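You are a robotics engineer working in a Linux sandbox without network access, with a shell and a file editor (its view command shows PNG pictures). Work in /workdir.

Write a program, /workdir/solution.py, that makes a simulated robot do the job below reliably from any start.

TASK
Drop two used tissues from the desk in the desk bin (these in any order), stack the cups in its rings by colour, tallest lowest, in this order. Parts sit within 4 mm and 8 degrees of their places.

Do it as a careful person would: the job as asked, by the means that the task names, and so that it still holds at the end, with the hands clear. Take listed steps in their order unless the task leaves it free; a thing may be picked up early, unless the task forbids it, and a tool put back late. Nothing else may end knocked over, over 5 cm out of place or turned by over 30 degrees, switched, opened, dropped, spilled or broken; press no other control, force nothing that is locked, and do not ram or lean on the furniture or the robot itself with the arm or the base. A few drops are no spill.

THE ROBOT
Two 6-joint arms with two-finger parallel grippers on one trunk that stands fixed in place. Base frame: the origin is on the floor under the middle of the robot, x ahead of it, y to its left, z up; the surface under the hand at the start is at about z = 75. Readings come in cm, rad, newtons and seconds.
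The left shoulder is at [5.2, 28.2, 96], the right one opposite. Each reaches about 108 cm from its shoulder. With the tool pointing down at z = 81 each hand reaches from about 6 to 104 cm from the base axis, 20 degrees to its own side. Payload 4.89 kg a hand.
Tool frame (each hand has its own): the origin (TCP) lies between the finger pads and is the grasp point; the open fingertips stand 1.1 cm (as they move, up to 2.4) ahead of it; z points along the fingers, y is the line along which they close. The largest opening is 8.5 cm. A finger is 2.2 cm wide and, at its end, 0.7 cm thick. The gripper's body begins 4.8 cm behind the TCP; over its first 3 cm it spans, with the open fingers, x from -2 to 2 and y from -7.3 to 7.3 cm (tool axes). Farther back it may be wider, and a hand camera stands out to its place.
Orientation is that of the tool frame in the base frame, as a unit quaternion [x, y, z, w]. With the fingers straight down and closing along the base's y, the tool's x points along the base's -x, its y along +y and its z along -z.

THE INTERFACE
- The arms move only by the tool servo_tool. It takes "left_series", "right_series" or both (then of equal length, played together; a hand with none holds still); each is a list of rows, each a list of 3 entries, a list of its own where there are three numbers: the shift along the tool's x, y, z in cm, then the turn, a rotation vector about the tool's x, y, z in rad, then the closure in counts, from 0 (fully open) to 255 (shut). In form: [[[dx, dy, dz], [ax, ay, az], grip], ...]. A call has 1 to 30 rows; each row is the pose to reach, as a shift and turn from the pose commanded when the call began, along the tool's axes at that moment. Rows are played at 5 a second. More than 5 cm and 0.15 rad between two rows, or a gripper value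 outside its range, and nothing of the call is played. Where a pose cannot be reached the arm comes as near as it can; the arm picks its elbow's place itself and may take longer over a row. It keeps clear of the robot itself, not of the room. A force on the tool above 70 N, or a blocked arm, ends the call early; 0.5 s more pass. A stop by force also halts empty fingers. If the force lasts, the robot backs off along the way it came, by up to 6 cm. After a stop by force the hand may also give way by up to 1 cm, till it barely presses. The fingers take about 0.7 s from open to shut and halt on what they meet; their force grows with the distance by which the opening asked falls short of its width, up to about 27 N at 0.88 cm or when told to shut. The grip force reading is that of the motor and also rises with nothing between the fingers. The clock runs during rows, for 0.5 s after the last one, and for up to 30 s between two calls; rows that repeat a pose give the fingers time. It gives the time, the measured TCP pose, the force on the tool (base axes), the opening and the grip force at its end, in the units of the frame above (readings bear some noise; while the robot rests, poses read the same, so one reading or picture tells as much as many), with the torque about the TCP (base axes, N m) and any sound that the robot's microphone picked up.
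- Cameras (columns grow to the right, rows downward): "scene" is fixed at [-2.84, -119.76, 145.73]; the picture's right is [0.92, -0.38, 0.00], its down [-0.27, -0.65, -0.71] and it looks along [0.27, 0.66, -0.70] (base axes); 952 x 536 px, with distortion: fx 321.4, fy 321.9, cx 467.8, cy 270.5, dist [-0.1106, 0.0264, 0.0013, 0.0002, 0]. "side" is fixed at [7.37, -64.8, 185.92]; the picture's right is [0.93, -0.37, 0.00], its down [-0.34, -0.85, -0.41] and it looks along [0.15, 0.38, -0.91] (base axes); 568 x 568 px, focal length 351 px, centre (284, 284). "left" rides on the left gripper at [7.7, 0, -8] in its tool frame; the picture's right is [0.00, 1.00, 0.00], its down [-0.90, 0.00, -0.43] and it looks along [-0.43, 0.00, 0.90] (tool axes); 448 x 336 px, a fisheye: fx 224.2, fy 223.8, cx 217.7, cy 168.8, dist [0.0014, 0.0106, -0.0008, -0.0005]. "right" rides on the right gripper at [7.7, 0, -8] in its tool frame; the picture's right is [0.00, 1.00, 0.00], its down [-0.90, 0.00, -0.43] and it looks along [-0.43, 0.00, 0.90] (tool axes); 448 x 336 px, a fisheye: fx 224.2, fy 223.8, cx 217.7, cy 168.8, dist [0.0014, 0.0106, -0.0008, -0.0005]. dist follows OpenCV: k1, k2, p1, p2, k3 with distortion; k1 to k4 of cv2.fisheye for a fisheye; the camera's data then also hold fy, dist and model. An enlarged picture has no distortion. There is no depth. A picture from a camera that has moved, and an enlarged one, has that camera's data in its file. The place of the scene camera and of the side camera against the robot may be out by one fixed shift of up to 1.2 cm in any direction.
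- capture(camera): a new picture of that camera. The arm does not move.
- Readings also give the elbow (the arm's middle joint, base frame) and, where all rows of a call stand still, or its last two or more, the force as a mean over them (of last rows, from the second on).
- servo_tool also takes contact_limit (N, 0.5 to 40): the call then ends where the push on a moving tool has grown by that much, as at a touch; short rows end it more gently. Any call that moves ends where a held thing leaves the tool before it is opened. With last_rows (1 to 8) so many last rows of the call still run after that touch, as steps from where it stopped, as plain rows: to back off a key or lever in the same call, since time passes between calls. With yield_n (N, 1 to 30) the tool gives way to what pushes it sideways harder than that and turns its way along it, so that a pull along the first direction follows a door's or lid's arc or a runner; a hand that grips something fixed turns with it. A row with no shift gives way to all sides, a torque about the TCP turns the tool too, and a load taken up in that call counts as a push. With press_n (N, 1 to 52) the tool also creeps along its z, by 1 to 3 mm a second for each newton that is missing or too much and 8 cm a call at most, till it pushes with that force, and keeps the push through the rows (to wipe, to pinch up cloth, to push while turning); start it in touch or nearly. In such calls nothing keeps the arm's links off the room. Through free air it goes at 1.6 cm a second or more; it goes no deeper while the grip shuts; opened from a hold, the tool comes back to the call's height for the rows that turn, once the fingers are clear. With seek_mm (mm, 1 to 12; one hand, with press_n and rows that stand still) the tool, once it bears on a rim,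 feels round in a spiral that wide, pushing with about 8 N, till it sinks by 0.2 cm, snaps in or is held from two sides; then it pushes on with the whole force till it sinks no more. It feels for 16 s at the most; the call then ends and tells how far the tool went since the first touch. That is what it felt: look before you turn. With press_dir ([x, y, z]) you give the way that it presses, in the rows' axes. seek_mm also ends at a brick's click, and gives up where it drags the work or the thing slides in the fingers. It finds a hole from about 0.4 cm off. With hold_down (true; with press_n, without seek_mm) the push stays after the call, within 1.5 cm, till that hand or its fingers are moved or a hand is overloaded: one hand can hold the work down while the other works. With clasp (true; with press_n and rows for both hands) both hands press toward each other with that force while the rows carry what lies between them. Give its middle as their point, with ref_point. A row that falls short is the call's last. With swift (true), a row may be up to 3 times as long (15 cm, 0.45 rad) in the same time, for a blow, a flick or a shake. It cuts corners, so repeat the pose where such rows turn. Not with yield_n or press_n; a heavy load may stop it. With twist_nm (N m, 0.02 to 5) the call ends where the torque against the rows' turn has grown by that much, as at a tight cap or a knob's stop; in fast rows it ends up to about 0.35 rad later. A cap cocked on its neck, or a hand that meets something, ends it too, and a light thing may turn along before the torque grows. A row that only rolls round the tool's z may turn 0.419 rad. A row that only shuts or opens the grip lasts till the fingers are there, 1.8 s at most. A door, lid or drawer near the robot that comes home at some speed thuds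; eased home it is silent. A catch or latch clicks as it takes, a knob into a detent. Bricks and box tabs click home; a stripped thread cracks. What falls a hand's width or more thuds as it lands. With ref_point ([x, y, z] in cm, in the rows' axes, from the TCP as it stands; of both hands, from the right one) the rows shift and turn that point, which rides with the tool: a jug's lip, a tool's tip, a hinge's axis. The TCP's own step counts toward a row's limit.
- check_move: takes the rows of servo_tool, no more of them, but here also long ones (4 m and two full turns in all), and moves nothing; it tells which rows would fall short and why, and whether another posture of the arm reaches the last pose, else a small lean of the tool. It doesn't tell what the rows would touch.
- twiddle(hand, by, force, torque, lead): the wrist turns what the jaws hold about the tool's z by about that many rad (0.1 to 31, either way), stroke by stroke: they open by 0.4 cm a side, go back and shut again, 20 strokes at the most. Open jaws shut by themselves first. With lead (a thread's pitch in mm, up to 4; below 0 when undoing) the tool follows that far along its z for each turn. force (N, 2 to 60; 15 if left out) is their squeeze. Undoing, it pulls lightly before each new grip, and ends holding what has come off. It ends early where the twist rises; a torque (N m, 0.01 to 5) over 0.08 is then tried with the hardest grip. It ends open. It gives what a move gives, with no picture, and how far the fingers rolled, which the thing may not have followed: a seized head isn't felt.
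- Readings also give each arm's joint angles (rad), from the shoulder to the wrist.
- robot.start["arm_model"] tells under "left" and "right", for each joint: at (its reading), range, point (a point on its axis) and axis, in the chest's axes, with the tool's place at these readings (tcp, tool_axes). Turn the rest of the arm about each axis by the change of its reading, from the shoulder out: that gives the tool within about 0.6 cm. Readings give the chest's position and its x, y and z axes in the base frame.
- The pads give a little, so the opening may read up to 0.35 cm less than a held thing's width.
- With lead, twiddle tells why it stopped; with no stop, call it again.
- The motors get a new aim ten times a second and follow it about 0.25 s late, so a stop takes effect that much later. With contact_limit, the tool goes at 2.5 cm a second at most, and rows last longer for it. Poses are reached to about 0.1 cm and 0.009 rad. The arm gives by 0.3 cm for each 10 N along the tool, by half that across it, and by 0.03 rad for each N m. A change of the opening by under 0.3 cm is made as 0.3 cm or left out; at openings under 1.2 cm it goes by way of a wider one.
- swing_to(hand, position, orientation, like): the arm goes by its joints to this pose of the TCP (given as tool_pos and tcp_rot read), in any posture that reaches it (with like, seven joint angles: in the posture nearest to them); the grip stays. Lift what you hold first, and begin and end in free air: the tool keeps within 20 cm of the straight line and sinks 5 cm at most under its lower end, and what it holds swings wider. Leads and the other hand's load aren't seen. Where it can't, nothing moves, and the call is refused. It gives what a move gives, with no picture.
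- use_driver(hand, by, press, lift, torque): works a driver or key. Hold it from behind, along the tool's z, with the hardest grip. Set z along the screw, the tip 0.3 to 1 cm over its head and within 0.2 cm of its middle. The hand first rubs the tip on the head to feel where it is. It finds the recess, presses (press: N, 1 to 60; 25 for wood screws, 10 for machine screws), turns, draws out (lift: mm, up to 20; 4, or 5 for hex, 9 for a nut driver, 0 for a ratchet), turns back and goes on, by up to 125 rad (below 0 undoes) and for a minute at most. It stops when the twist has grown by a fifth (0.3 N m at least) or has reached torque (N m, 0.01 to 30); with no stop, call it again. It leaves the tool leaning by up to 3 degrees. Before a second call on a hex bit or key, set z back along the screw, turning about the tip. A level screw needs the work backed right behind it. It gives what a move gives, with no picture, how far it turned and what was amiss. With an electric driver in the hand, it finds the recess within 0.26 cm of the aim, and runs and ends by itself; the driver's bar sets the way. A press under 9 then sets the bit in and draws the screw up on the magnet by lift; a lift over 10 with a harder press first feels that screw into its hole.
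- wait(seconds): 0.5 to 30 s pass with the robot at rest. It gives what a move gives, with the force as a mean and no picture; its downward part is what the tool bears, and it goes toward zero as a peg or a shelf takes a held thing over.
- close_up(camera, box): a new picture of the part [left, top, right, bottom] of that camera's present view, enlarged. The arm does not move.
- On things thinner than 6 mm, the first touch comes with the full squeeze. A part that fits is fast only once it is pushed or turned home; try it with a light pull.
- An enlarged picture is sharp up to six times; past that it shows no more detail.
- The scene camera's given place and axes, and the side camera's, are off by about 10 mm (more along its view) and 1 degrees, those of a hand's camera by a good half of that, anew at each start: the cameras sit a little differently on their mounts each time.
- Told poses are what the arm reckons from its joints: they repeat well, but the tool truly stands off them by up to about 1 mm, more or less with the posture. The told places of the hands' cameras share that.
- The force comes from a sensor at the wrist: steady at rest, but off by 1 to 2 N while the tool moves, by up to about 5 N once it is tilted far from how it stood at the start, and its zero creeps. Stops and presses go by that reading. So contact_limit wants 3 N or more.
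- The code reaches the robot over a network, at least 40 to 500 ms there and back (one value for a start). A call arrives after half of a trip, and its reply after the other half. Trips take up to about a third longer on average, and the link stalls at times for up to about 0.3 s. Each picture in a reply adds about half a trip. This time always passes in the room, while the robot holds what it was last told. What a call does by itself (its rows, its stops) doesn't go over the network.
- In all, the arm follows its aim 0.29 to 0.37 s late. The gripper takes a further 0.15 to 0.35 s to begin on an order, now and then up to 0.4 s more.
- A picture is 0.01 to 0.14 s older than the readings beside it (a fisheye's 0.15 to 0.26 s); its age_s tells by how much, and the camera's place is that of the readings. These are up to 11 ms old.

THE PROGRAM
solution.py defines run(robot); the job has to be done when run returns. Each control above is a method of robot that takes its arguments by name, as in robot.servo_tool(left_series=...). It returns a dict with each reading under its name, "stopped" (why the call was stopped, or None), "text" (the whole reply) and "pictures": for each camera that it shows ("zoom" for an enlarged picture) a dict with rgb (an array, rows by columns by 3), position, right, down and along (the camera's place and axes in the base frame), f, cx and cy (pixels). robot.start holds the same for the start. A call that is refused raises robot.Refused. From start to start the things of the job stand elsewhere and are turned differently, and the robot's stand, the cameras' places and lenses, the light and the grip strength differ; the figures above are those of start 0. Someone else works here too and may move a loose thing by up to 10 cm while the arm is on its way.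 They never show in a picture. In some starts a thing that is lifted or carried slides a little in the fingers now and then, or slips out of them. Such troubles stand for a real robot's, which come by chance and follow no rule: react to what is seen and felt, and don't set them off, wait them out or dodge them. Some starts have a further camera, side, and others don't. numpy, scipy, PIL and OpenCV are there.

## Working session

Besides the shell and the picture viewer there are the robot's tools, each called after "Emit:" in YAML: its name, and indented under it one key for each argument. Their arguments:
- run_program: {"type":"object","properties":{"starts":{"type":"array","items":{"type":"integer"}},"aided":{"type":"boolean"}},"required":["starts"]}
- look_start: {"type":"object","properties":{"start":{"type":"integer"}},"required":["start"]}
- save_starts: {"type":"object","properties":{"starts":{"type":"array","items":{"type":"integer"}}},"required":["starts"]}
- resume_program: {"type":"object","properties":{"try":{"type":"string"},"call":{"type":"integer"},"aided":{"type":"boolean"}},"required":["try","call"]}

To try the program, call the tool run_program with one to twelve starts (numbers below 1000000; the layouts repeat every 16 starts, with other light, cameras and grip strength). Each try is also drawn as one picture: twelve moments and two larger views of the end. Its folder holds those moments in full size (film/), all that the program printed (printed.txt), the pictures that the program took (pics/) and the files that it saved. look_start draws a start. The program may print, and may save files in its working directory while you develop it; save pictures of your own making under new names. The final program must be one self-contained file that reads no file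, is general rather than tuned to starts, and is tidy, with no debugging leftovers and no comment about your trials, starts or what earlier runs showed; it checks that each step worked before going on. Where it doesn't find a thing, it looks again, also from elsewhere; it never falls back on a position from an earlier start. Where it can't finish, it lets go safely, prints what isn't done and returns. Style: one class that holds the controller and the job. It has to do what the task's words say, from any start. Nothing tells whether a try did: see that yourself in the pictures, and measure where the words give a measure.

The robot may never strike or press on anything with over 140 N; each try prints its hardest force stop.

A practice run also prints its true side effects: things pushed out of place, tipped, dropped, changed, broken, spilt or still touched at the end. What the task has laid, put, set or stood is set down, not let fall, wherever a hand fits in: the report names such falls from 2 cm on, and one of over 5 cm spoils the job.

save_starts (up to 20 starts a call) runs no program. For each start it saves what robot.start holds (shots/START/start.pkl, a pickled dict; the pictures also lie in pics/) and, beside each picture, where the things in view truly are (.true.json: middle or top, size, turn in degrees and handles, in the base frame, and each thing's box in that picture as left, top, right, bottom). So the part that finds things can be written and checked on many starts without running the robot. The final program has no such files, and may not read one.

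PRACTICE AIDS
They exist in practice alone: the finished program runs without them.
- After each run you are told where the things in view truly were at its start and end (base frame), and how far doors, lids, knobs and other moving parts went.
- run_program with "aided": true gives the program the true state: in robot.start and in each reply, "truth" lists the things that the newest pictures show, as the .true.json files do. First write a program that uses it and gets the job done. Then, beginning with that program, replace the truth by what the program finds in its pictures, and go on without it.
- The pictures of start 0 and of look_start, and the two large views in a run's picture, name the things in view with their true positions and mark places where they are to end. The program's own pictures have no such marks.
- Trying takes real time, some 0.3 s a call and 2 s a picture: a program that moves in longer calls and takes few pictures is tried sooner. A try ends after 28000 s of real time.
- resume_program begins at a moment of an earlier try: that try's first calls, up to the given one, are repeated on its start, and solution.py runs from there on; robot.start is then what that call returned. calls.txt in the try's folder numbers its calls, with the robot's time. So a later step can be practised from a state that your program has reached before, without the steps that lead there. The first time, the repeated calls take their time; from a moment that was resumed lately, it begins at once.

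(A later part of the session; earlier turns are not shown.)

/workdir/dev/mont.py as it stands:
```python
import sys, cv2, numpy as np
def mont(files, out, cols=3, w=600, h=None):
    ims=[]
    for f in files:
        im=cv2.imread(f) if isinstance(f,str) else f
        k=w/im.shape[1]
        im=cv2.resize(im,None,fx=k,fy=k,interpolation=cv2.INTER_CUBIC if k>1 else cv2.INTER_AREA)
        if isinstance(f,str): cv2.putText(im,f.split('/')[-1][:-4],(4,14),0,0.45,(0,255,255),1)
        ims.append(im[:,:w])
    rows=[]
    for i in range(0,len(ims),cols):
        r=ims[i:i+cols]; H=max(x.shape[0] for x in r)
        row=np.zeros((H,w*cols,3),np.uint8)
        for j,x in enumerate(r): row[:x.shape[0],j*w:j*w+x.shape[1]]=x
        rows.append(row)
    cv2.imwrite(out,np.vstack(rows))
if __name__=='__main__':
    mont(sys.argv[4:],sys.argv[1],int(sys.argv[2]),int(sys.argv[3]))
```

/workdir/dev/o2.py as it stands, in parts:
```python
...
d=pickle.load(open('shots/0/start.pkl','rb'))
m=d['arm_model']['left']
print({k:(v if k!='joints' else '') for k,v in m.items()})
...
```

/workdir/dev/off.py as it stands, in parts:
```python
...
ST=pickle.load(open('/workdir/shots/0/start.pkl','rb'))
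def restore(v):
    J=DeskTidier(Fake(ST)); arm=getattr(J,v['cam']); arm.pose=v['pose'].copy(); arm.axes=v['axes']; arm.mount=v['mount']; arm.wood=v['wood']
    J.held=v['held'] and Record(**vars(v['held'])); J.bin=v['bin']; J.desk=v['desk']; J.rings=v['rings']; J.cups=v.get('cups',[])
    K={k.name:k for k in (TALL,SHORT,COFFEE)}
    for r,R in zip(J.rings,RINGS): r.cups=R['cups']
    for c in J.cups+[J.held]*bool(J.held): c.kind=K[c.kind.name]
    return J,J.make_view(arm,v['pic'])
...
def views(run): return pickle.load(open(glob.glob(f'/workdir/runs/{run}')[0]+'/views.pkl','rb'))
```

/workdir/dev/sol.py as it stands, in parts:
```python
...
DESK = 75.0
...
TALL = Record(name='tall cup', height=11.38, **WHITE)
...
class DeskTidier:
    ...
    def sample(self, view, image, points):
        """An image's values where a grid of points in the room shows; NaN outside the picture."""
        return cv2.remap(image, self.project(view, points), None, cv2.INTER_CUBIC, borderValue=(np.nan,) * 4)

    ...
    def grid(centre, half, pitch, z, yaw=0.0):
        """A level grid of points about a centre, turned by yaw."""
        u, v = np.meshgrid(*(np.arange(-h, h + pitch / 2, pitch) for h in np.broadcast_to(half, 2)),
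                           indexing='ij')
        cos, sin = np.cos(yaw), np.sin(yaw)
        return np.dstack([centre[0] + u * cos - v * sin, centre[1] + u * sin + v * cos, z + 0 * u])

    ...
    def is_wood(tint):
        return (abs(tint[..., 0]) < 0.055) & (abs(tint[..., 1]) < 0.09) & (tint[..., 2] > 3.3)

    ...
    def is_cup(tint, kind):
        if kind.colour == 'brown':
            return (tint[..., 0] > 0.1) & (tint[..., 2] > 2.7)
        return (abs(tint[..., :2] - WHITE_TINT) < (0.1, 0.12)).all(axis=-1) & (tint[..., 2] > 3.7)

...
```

Emit:
run_program:
  starts: [1,6]
  aided: true

```text
start 1: the program ran to its end; ended at 953 s after 522 calls; force stops 2, the hardest at 83 N; side effects: none; picture: runs/013_start1/film.png
truly, at the start (base frame, cm): used tissue middle [37.9, 41.3, 76.1], its own corners [[29.7, 49.1, 75.0], [33.8, 39.2, 77.0], [44.5, 34.6, 78.5], [42.5, 44.7, 78.3]], 69% lying open; desk bin middle [38.2, 15.2, 79.6], turned 99.0 degrees; used tissue middle [39.0, 59.4, 76.1], its own corners [[33.3, 63.0, 79.3], [33.0, 52.5, 75.2], [46.3, 53.8, 78.4], [46.3, 67.1, 75.0]], 75% lying open; tall used paper cup middle [48.5, -8.5, 80.8], turned 132.0 degrees; short used paper cup middle [30.6, -20.9, 79.8], turned -17.0 degrees; used coffee cup middle [35.1, -7.9, 78.0], turned -77.0 degrees; used coffee cup middle [47.7, -18.7, 78.0], turned -94.0 degrees; used coffee cup middle [40.7, -31.1, 78.0], turned -117.0 degrees; bottle cap middle [75.5, -18.7, 94.0], turned -90.0 degrees; large notebook middle [62.5, 37.1, 75.2], turned -118.0 degrees; large notebook cover middle [63.8, 37.3, 75.5], turned to -0.0 degrees (shut 0.0, open 175.0); drinking bottle middle [75.5, -18.5, 84.5], turned -90.0 degrees
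truly, at the end (base frame, cm): used tissue middle [37.9, 41.3, 76.1], its own corners [[29.7, 49.1, 75.0], [33.8, 39.2, 77.0], [44.5, 34.6, 78.5], [42.5, 44.7, 78.3]], 69% lying open; desk bin middle [38.2, 15.2, 79.6], turned 99.0 degrees; used tissue middle [39.0, 59.4, 76.1], its own corners [[33.3, 63.0, 79.3], [33.0, 52.5, 75.2], [46.3, 53.8, 78.4], [46.3, 67.1, 75.0]], 75% lying open; tall used paper cup middle [56.4, -37.8, 81.2], turned -147.0 degrees; short used paper cup middle [30.6, -20.9, 79.8], turned -17.0 degrees; used coffee cup middle [41.5, 26.9, 78.8], turned 175.0 degrees; used coffee cup middle [41.5, 26.9, 81.1], turned -118.0 degrees; used coffee cup middle [41.5, 26.9, 83.3], turned -163.0 degrees
truly, parts that move: large notebook cover turns from 0 (shut) to 175 (open) degrees: -0 at the start, -0 to -0 on the way, -0 at the end; click pad slides from 0 (shut) to 1 (open) mm: -0 at the start, -0 to -0 on the way, -0 at the end; space key slides from 0 (shut) to 1 (open) mm: -0 at the start, -0 to -0 on the way, -0 at the end; ctrl key slides from 0 (shut) to 1 (open) mm: -0 at the start, -0 to -0 on the way, -0 at the end; earbud case lid turns from 0 (shut) to 105 (open) degrees: -0 at the start, -0 to -0 on the way, -0 at the end; shift key slides from 0 (shut) to 1 (open) mm: -0 at the start, -0 to -0 on the way, -0 at the end; letter v key slides from 0 (shut) to 1 (open) mm: -0 at the start, -0 to -0 on the way, -0 at the end; lock key slides from 0 (shut) to 1 (open) mm: -0 at the start, -0 to -0 on the way, -0 at the end
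Not done: the white ring holds 0 of its 2 cups.

start 6: the program ran to its end; ended at 1142 s after 878 calls; force stops 107, the hardest at 150 N; side effects: none; picture: runs/013_start6/film.png
truly, at the start (base frame, cm): used tissue middle [32.9, 36.3, 76.1], its own corners [[24.7, 44.1, 75.0], [28.8, 34.2, 77.0], [39.5, 29.6, 78.5], [37.5, 39.7, 78.3]], 69% lying open; desk bin middle [35.4, 5.5, 79.6], turned 175.0 degrees; used tissue middle [34.0, 54.4, 76.1], its own corners [[28.3, 58.0, 79.3], [28.0, 47.5, 75.2], [41.3, 48.8, 78.4], [41.3, 62.1, 75.0]], 75% lying open; tall used paper cup middle [44.9, -14.4, 80.8], turned -63.0 degrees; short used paper cup middle [26.1, -26.8, 79.8], turned -74.0 degrees; used coffee cup middle [28.8, -14.1, 78.0], turned -115.0 degrees; used coffee cup middle [43.7, -24.9, 78.0], turned -98.0 degrees; used coffee cup middle [32.3, -37.0, 78.0], turned -74.0 degrees; bottle cap middle [70.5, -23.7, 94.0], turned -90.0 degrees; drinking bottle middle [70.5, -23.5, 84.5], turned -90.0 degrees; forward arrow key middle [72.1, -2.0, 76.6], slid to -0.0 (shut 0.0, open 0.1); down arrow key middle [72.1, -0.1, 76.6], slid to -0.0 (shut 0.0, open 0.1); up arrow key middle [72.1, 1.7, 76.6], slid to -0.0 (shut 0.0, open 0.1); charging plug middle [51.5, -31.9, 75.4], turned 90.0 degrees; second shift key middle [73.9, 1.0, 76.6], slid to -0.0 (shut 0.0, open 0.1); wipes lid middle [72.2, 57.0, 82.5], turned to 170.0 degrees (shut 0.0, open 150.0)
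truly, at the end (base frame, cm): used tissue middle [32.9, 36.3, 76.1], its own corners [[24.7, 44.1, 75.0], [28.8, 34.2, 77.0], [39.5, 29.6, 78.5], [37.5, 39.7, 78.3]], 69% lying open; desk bin middle [35.4, 5.5, 79.6], turned 175.0 degrees; used tissue middle [34.0, 54.4, 76.1], its own corners [[28.3, 58.0, 79.3], [28.0, 47.5, 75.2], [41.3, 48.8, 78.4], [41.3, 62.1, 75.0]], 75% lying open; tall used paper cup middle [23.9, 1.5, 81.6], turned -48.0 degrees; short used paper cup middle [22.1, -25.8, 78.1], turned 167.0 degrees; used coffee cup middle [32.9, -27.6, 77.6], turned 86.0 degrees; used coffee cup middle [24.9, 11.5, 78.8], turned -66.0 degrees; used coffee cup middle [32.3, -37.0, 78.0], turned -74.0 degrees; sticky note middle [60.0, -54.0, 106.0], turned 180.0 degrees; bottle cap middle [70.5, -23.7, 94.0], turned -90.0 degrees; sticky note middle [72.0, -54.0, 108.0], turned 180.0 degrees; charging plug middle [51.5, -31.9, 75.4], turned 90.0 degrees; drinking bottle middle [70.5, -23.5, 84.5], turned -90.0 degrees
truly, parts that move: forward arrow key slides from 0 (shut) to 1 (open) mm: -0 at the start, -0 to -0 on the way, -0 at the end; down arrow key slides from 0 (shut) to 1 (open) mm: -0 at the start, -0 to -0 on the way, -0 at the end; up arrow key slides from 0 (shut) to 1 (open) mm: -0 at the start, -0 to -0 on the way, -0 at the end; second shift key slides from 0 (shut) to 1 (open) mm: -0 at the start, -0 to -0 on the way, -0 at the end; wipes lid turns from 0 (shut) to 150 (open) degrees: 170 at the start, 170 to 170 on the way, 170 at the end; small notebook cover turns from 0 (shut) to 175 (open) degrees: -0 at the start, -0 to -0 on the way, -0 at the end; click pad slides from 0 (shut) to 1 (open) mm: -0 at the start, -0 to -0 on the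 way, -0 at the end; large notebook cover turns from 0 (shut) to 175 (open) degrees: -0 at the start, -0 to -0 on the way, -0 at the end
Not done: the white ring holds 1 of its 2 cups; the brown ring holds 1 of its 3 cups.
```

```bash
cd /workdir && grep -v "held\|bin err\|  ring\|give\|aim" runs/013_start1/log.txt | cut -c1-135 | head -36; echo; grep -v "held\|bin err\|  ring\|give\|aim" runs/013_start6/log.txt | cut -c1-135 | head -60
```

```text
#16 t28 mount [ 0.38 -0.31  0.69] [ 0.04 -0.29 -0.01]
#27 t48   pose [48.6 -8.6 85.7] [1. 0. 0.] gap 2.72
#35 t60 TAKE tall cup [48.6  -8.57 86.44]
#42 t77 DROP tall cup [ 49.34 -21.8   94.4 ]
   # 43 t 79.5 ['heard: thud']
#43 t80 SETBACK dropped on purpose
#55 t100   spot tall cup (array([ 48.47, -36.23]), np.float64(0.83)) [([48.5, -36.1, 78.1], 85)]
#59 t106   lying [ 48.5  -36.09  78.38] head 262 tilt 88 0.88 err [-0.    0.01  0.28] 85
#59 t106 STAND UP [57.5 -7.5]
#59 t106 TURN ROUND [57.5 -7.5]
#60 t106   pose [ 47.7 -41.3  78.6] [82.  0.  0.] gap 4.55
#61 t106   pose [ 59.  -12.6  79.1] [106.   0. -43.] gap 1.87
#79 t152   spot tall cup (array([57.68, -7.81]), np.float64(0.92)) [([57.6, -7.7, 78.1], 85)]
#83 t158   lying [57.52 -7.76 78.57] head 286 tilt 86 0.87 err [-0.08 -0.06  0.47] 85
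#83 t158 STAND UP [ 55.5 -38. ]
#84 t158   pose [ 59.  -12.8  78.9] [106.   0. -26.] gap 1.71
#92 t175 TAKE tall cup [ 59.25 -13.    78.  ]
#101 t187   pose [ 55.8 -37.6  86.7] [19.  9. 36.] gap 8.58
   # 103 t 197.9 ['the right forearm leant on something, up to 11 N']
   # 105 t 200.9 ['the right forearm leant on something, up to 55 N', 'hardest press of base, trunk or arm so far: 54 N', 'stops so far
   # 106 t 202.0 ['the right forearm leant on something, up to 7 N', 'hardest press of base, trunk or arm so far: 54 N', 'stops so far:
#106 t202 SETBACK the right arm met something
#107 t202   pose [ 55.8 -37.6  86.7] [19.  7. 38.] gap 8.64
   # 108 t 204.5 ['the right forearm leant on something, up to 53 N', 'hardest press of base, trunk or arm so far: 54 N', 'stops so far
   # 109 t 205.6 ['hardest press of base, trunk or arm so far: 54 N', 'stops so far: 2']
#109 t206 SETBACK the right arm met something
#121 t226   spot tall cup (array([ 49.16, -44.81]), np.float64(0.68)) [([49.0, -44.8, 78.1], 85)]
   # 124 t 231.4 ['hardest press of base, trunk or arm so far: 54 N', 'stops so far: 3, the hardest at 70 N', 'stopped in row 5 (right 
   # 126 t 233.8 ['hardest press of base, trunk or arm so far: 54 N', 'stops so far: 4, the hardest at 83 N', 'stopped in row 3 (right 
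#128 t235   lying [ 49.05 -44.71  78.61] head 223 tilt 78 0.74 err [0.05 0.09 0.51] 85
#128 t235 STAND UP [57.5 -7.5]
#128 t235 TURN ROUND [57.5 -7.5]
#129 t235   pose [ 45.2 -48.2  79.7] [43.  0.  0.] gap 7.56
#130 t235   pose [ 59.  -12.6  79.1] [106.   0. -43.] gap 1.88
   # 131 t 237.6 ['hardest press of base, trunk or arm so far: 54 N', 'stops so far: 4, the hardest at 83 N']
   # 141 t 258.8 ['hardest press of base, trunk or arm so far: 54 N', 'stops so far: 4, the hardest at 83 N']

#16 t26 mount [-0.08 -0.67 -1.16] [-0.17  0.29  0.4 ]
#27 t43   pose [ 44.9 -14.4  85.6] [-2.  0.  0.] gap 2.57
#35 t54 TAKE tall cup [ 44.91 -14.34  86.44]
#42 t67 DROP tall cup [ 32.6  -13.75  94.39]
   # 43 t 69.5 ['heard: thud']
#43 t70 SETBACK dropped on purpose
#56 t86   pose [ 38.3 -11.7  85.6] [29.  0.  0.] gap 1.62
#64 t97 TAKE tall cup [ 38.34 -11.73  86.38]
#69 t101   pose [24.1  1.5 86.6] [19. -1.  0.] gap 1.96
#83 t127   pose [ 26.1 -26.8  83.6] [-0.  0.  0.] gap 3.59
#91 t139 TAKE short cup [ 26.1  -26.77  84.52]
#98 t153 DROP short cup [ 36.56 -20.75  92.53]
#99 t155 SETBACK dropped on purpose
#111 t173   spot short cup (array([ 45.52, -58.45]), np.float64(0.64)) [([22.1, -25.8, 78.1], 84)]
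   # 114 t 178.0 ['stops so far: 1, the hardest at 70 N', 'stopped in row 3 (right hand): the force on the tool passed its limit at 70 
   # 116 t 180.4 ['stops so far: 2, the hardest at 119 N', 'stopped in row 3 (right hand): the force on the tool passed its limit at 11
#118 t181   lying None
   # 119 t 182.6 ['stops so far: 4, the hardest at 119 N', 'stopped in row 2 (right hand): the force on the tool passed its limit at 70
   # 121 t 184.8 ['stops so far: 5, the hardest at 119 N', 'stopped in row 3 (right hand): the force on the tool passed its limit at 93
#123 t186   spot short cup None [([22.1, -25.8, 78.1], 84)]
   # 124 t 187.8 ['stops so far: 6, the hardest at 119 N', 'stopped in row 3 (right hand): the force on the tool passed its limit at 83
   # 126 t 189.9 ['stops so far: 7, the hardest at 119 N', 'stopped in row 3 (right hand): the force on the tool passed its limit at 10
#128 t191   spot short cup None [([22.1, -25.8, 78.1], 84)]
   # 129 t 192.8 ['stops so far: 8, the hardest at 119 N', 'stopped in row 2 (right hand): the force on the tool passed its limit at 11
   # 131 t 195.0 ['stops so far: 9, the hardest at 119 N', 'stopped in row 3 (right hand): the force on the tool passed its limit at 76
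#133 t196   spot short cup None [([22.1, -25.8, 78.1], 84)]
   # 134 t 198.0 ['stops so far: 10, the hardest at 119 N', 'stopped in row 3 (right hand): the force on the tool passed its limit at 9
   # 136 t 200.2 ['stops so far: 11, the hardest at 119 N', 'stopped in row 3 (right hand): the force on the tool passed its limit at 1
#138 t201   spot short cup None [([22.1, -25.8, 78.1], 84)]
   # 139 t 203.4 ['stops so far: 12, the hardest at 119 N', 'stopped in row 3 (right hand): the force on the tool passed its limit at 1
   # 141 t 205.6 ['stops so far: 13, the hardest at 119 N', 'stopped in row 3 (right hand): the force on the tool passed its limit at 1
#143 t207   spot short cup None [([22.1, -25.8, 78.1], 84)]
   # 144 t 208.6 ['stops so far: 14, the hardest at 119 N', 'stopped in row 2 (right hand): the force on the tool passed its limit at 8
   # 146 t 210.8 ['stops so far: 15, the hardest at 119 N', 'stopped in row 3 (right hand): the force on the tool passed its limit at 1
#148 t212   spot short cup None [([22.1, -25.8, 78.1], 84)]
   # 149 t 213.7 ['stops so far: 16, the hardest at 119 N', 'stopped in row 3 (right hand): the force on the tool passed its limit at 8
   # 151 t 215.9 ['stops so far: 17, the hardest at 119 N', 'stopped in row 3 (right hand): the force on the tool passed its limit at 8
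#153 t217   spot short cup None [([22.1, -25.8, 78.1], 84)]
   # 154 t 218.9 ['stops so far: 18, the hardest at 119 N', 'stopped in row 2 (right hand): the force on the tool passed its limit at 1
   # 156 t 221.1 ['stops so far: 19, the hardest at 119 N', 'stopped in row 2 (right hand): the force on the tool passed its limit at 8
#158 t222   spot short cup (array([ 14.07, -37.6 ]), np.float64(0.76)) [([22.1, -25.8, 78.1], 84)]
   # 159 t 225.6 ["right hand out of reach, approached as far as the arm can: row 8 (row 8: the arm would meet the robot's body; short 
   # 160 t 226.5 ["right hand out of reach, approached as far as the arm can: row 1 (row 1: the arm would meet the robot's body; short 
   # 162 t 228.1 ["right hand out of reach, approached as far as the arm can: row 3 (row 3: the arm would meet the robot's body; short 
   # 163 t 228.9 ["right hand out of reach, approached as far as the arm can: row 1 (row 1: the arm would meet the robot's body; short 
#164 t229   lying None
#164 t229 SETBACK no short cup is to be seen
   # 165 t 231.2 ['stops so far: 19, the hardest at 119 N']
#175 t245   spot short cup (array([ 45.45, -58.34]), np.float64(0.64)) [([22.1, -25.8, 78.1], 84)]
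   # 178 t 250.8 ['stops so far: 20, the hardest at 119 N', 'stopped in row 3 (right hand): the force on the tool passed its limit at 7
   # 180 t 253.7 ['the right wrist leant on something, up to 57 N', 'hardest press of base, trunk or arm so far: 55 N', 'stops so far: 
   # 181 t 254.6 ['hardest press of base, trunk or arm so far: 55 N', 'stops so far: 21, the hardest at 119 N']
#181 t255 SETBACK the right arm met something
   # 183 t 256.8 ['hardest press of base, trunk or arm so far: 55 N', 'stops so far: 22, the hardest at 119 N', 'stopped in row 3 (righ
   # 185 t 259.0 ['hardest press of base, trunk or arm so far: 55 N', 'stops so far: 23, the hardest at 119 N', 'stopped in row 3 (righ
   # 188 t 261.9 ['hardest press of base, trunk or arm so far: 55 N', 'stops so far: 24, the hardest at 119 N', 'stopped in row 3 (righ
   # 190 t 264.0 ['hardest press of base, trunk or arm so far: 55 N', 'stops so far: 25, the hardest at 119 N', 'stopped in row 2 (righ
   # 193 t 266.9 ['hardest press of base, trunk or arm so far: 55 N', 'stops so far: 26, the hardest at 119 N', 'stopped in row 3 (righ
   # 195 t 269.2 ['hardest press of base, trunk or arm so far: 55 N', 'stops so far: 27, the hardest at 119 N', 'stopped in row 3 (righ
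   # 198 t 271.7 ['hardest press of base, trunk or arm so far: 55 N', 'stops so far: 28, the hardest at 119 N', 'stopped in row 3 (righ
```

```bash
cd /workdir && python3 - <<'E'
import cv2,glob,json
a=cv2.imread(glob.glob('shots/6/pics/*scene.png')[0]); print(a.shape)
f=glob.glob('shots/*/pics/*side.png'); print(f[:3]); b=cv2.imread(f[0])
cv2.imwrite('v/a.png',cv2.resize(a[30:430,250:800],None,fx=1.6,fy=1.6,interpolation=cv2.INTER_CUBIC)); cv2.imwrite('v/b.png',b)
E
python3 dev/mont.py v/m.png 2 760 v/a.png v/b.png
```

```text
(536, 952, 3)
['shots/3/pics/000_side.png', 'shots/8/pics/000_side.png', 'shots/5/pics/000_side.png']
```

View /workdir/v/m.png

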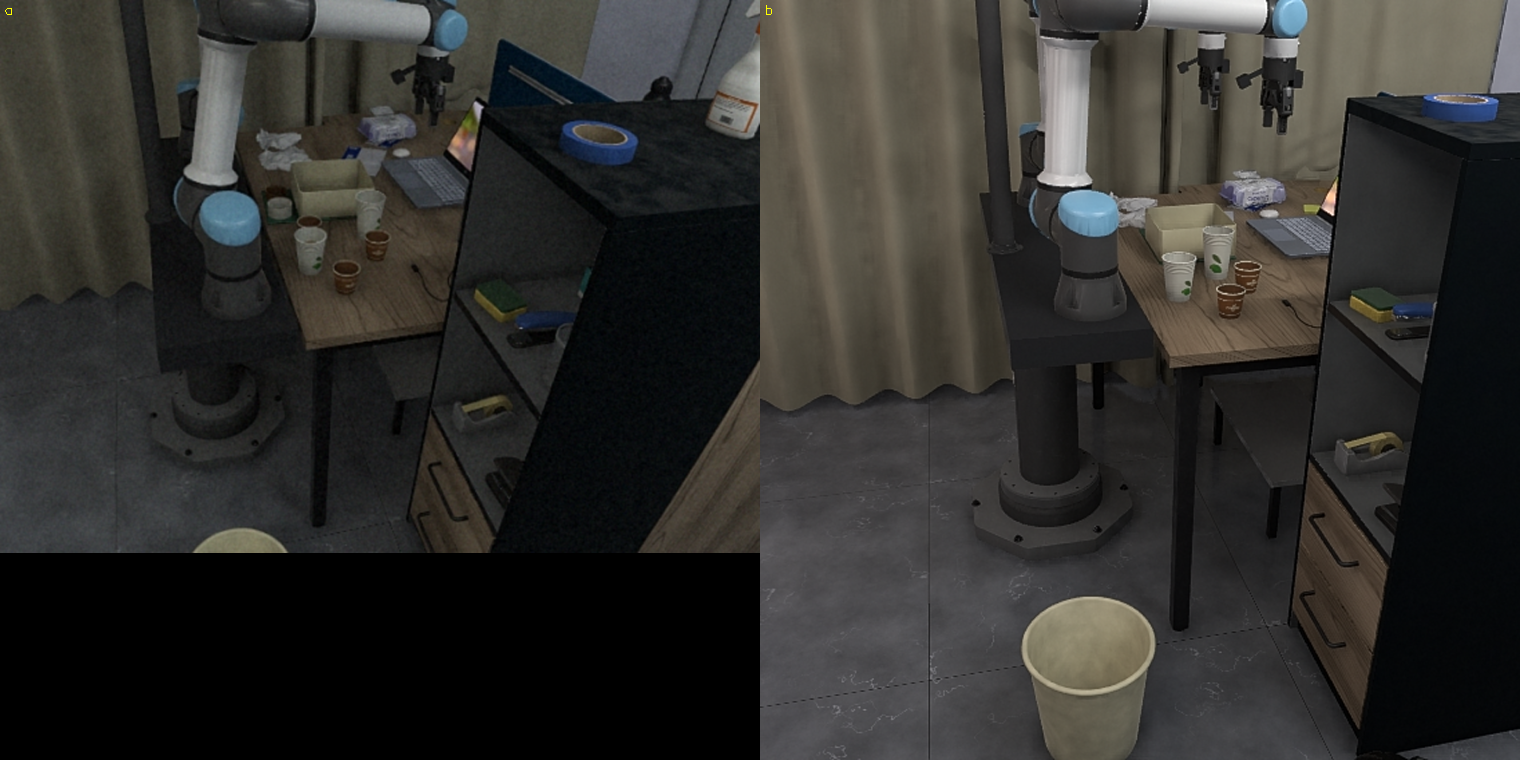

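```bash
cd /workdir/dev && cat > o15.py <<'E'
from off import *
for side in ('left','right'):
    m=ST['arm_model'][side]
    js=m['joints'] if isinstance(m,dict) and 'joints' in m else m
    print(side,[ (np.round(j['point'],1).tolist(),np.round(j['axis'],1).tolist()) for j in js], m['tcp'])
ims=[]
for run,ns in (('013_start6',(111,)),('013_start1',(55,))):
  for v in views(run):
    if v['n'] in ns:
        J,w=restore(v); P=J.grid((45,-30),(35,40),.2,DESK); im=np.nan_to_num(J.sample(w,w.rgb,P)).clip(0,255)[...,::-1].astype(np.uint8).copy()
        for x in range(10,81,10): cv2.line(im,(0,(x-10)*5),(8,(x-10)*5),(0,255,255)); cv2.putText(im,str(x),(8,(x-10)*5+4),0,.35,(0,255,255))
        for y in range(-70,11,10): cv2.line(im,((y+70)*5,340),((y+70)*5,350),(0,255,255)); cv2.putText(im,str(y),((y+70)*5-10,338),0,.35,(0,255,255))
        m=np.nan_to_num(J.sample(w,J.is_cup(w.tint,TALL).astype(np.float32),P)).clip(0,1); k=np.nan_to_num(J.sample(w,J.is_wood(w.tint).astype(np.float32),P)).clip(0,1)
        ims.append(np.hstack([im,(np.dstack([m,m,np.maximum(m,k*.6)])*255).astype(np.uint8)]))
cv2.imwrite('/workdir/v/m.png',cv2.resize(np.vstack(ims),None,fx=1.4,fy=1.4))
E
python3 o15.py
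```

```text
Traceback (most recent call last):
  File "/workdir/dev/o15.py", line 5, in <module>
    print(side,[ (np.round(j['point'],1).tolist(),np.round(j['axis'],1).tolist()) for j in js], m['tcp'])
                           ~^^^^^^^^^
TypeError: string indices must be integers, not 'str'
```

View /workdir/v/m.png

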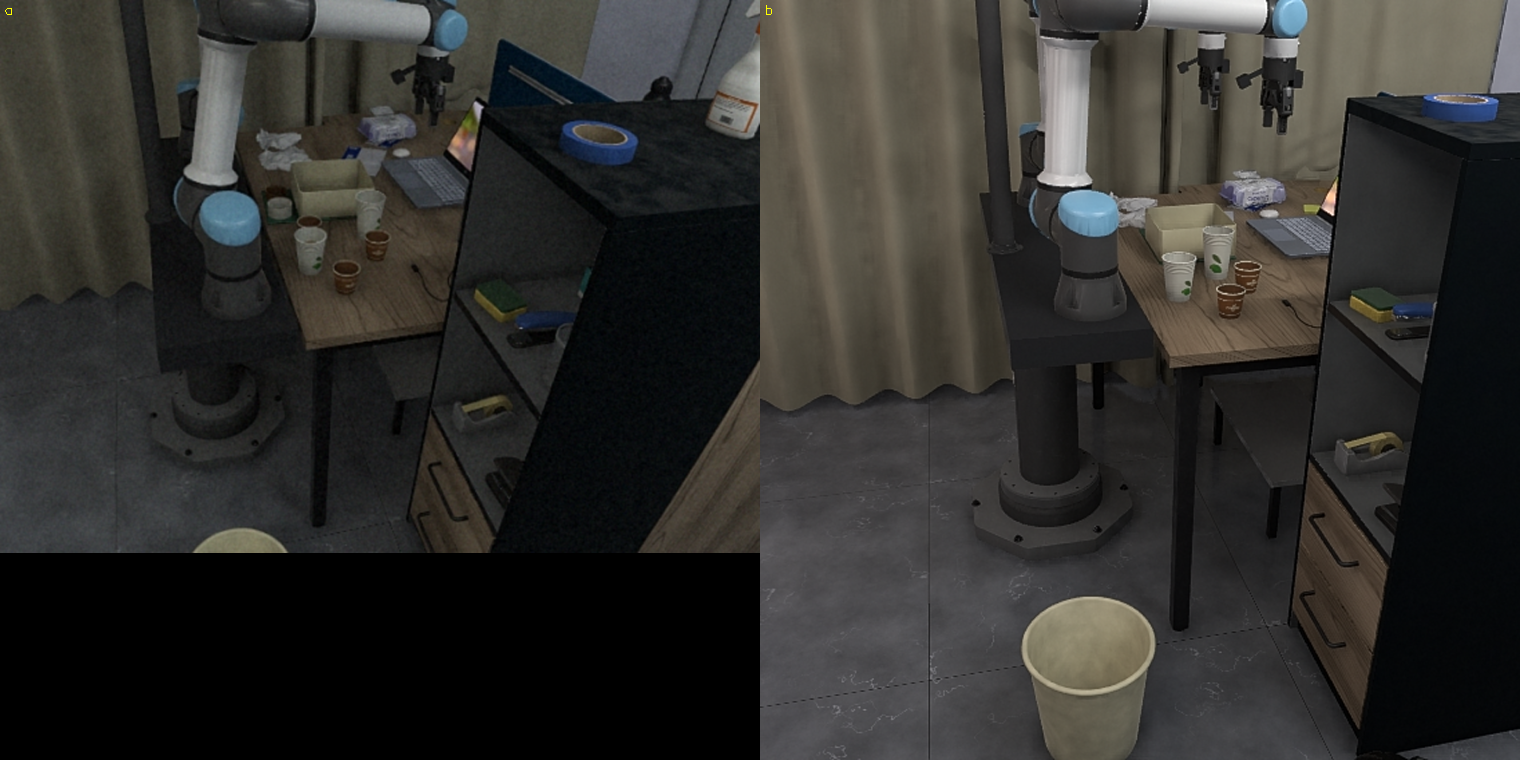

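```bash
cd /workdir/dev && sed -i '2,5d' o15.py && python3 o15.py && python3 -c "
from off import *
for s in ('left','right'): print(s,{k:np.round(v,1).tolist() for k,v in ST['arm_model'][s].items() if k in('point','axis','tcp')})"
```

```text
left {'point': [[6.0, 42.0, 0.0], [5.2, 28.2, 0.0], [5.2, 28.2, 0.0], [14.6, 40.8, 41.6], [53.7, 38.6, 40.7], [53.0, 26.0, 40.7], [63.0, 25.4, 30.7]], 'axis': [[0.0, 0.0, -1.0], [0.1, 1.0, 0.0], [0.0, 0.0, 0.0], [0.1, 1.0, 0.0], [-0.1, -1.0, 0.0], [1.0, -0.1, -0.0], [0.0, -0.0, 1.0]], 'tcp': [62.9, 25.4, 16.5]}
right {'point': [[6.0, -42.0, 0.0], [5.2, -28.2, 0.0], [5.2, -28.2, 0.0], [5.6, -41.3, 42.5], [44.7, -39.1, 44.5], [43.9, -26.4, 44.5], [53.9, -25.9, 34.5]], 'axis': [[0.0, 0.0, 1.0], [-0.1, 1.0, 0.0], [0.0, 0.0, 0.0], [-0.1, 1.0, 0.0], [0.1, -1.0, 0.0], [-1.0, -0.1, 0.0], [-0.0, -0.0, -1.0]], 'tcp': [53.9, -25.9, 20.3]}
```

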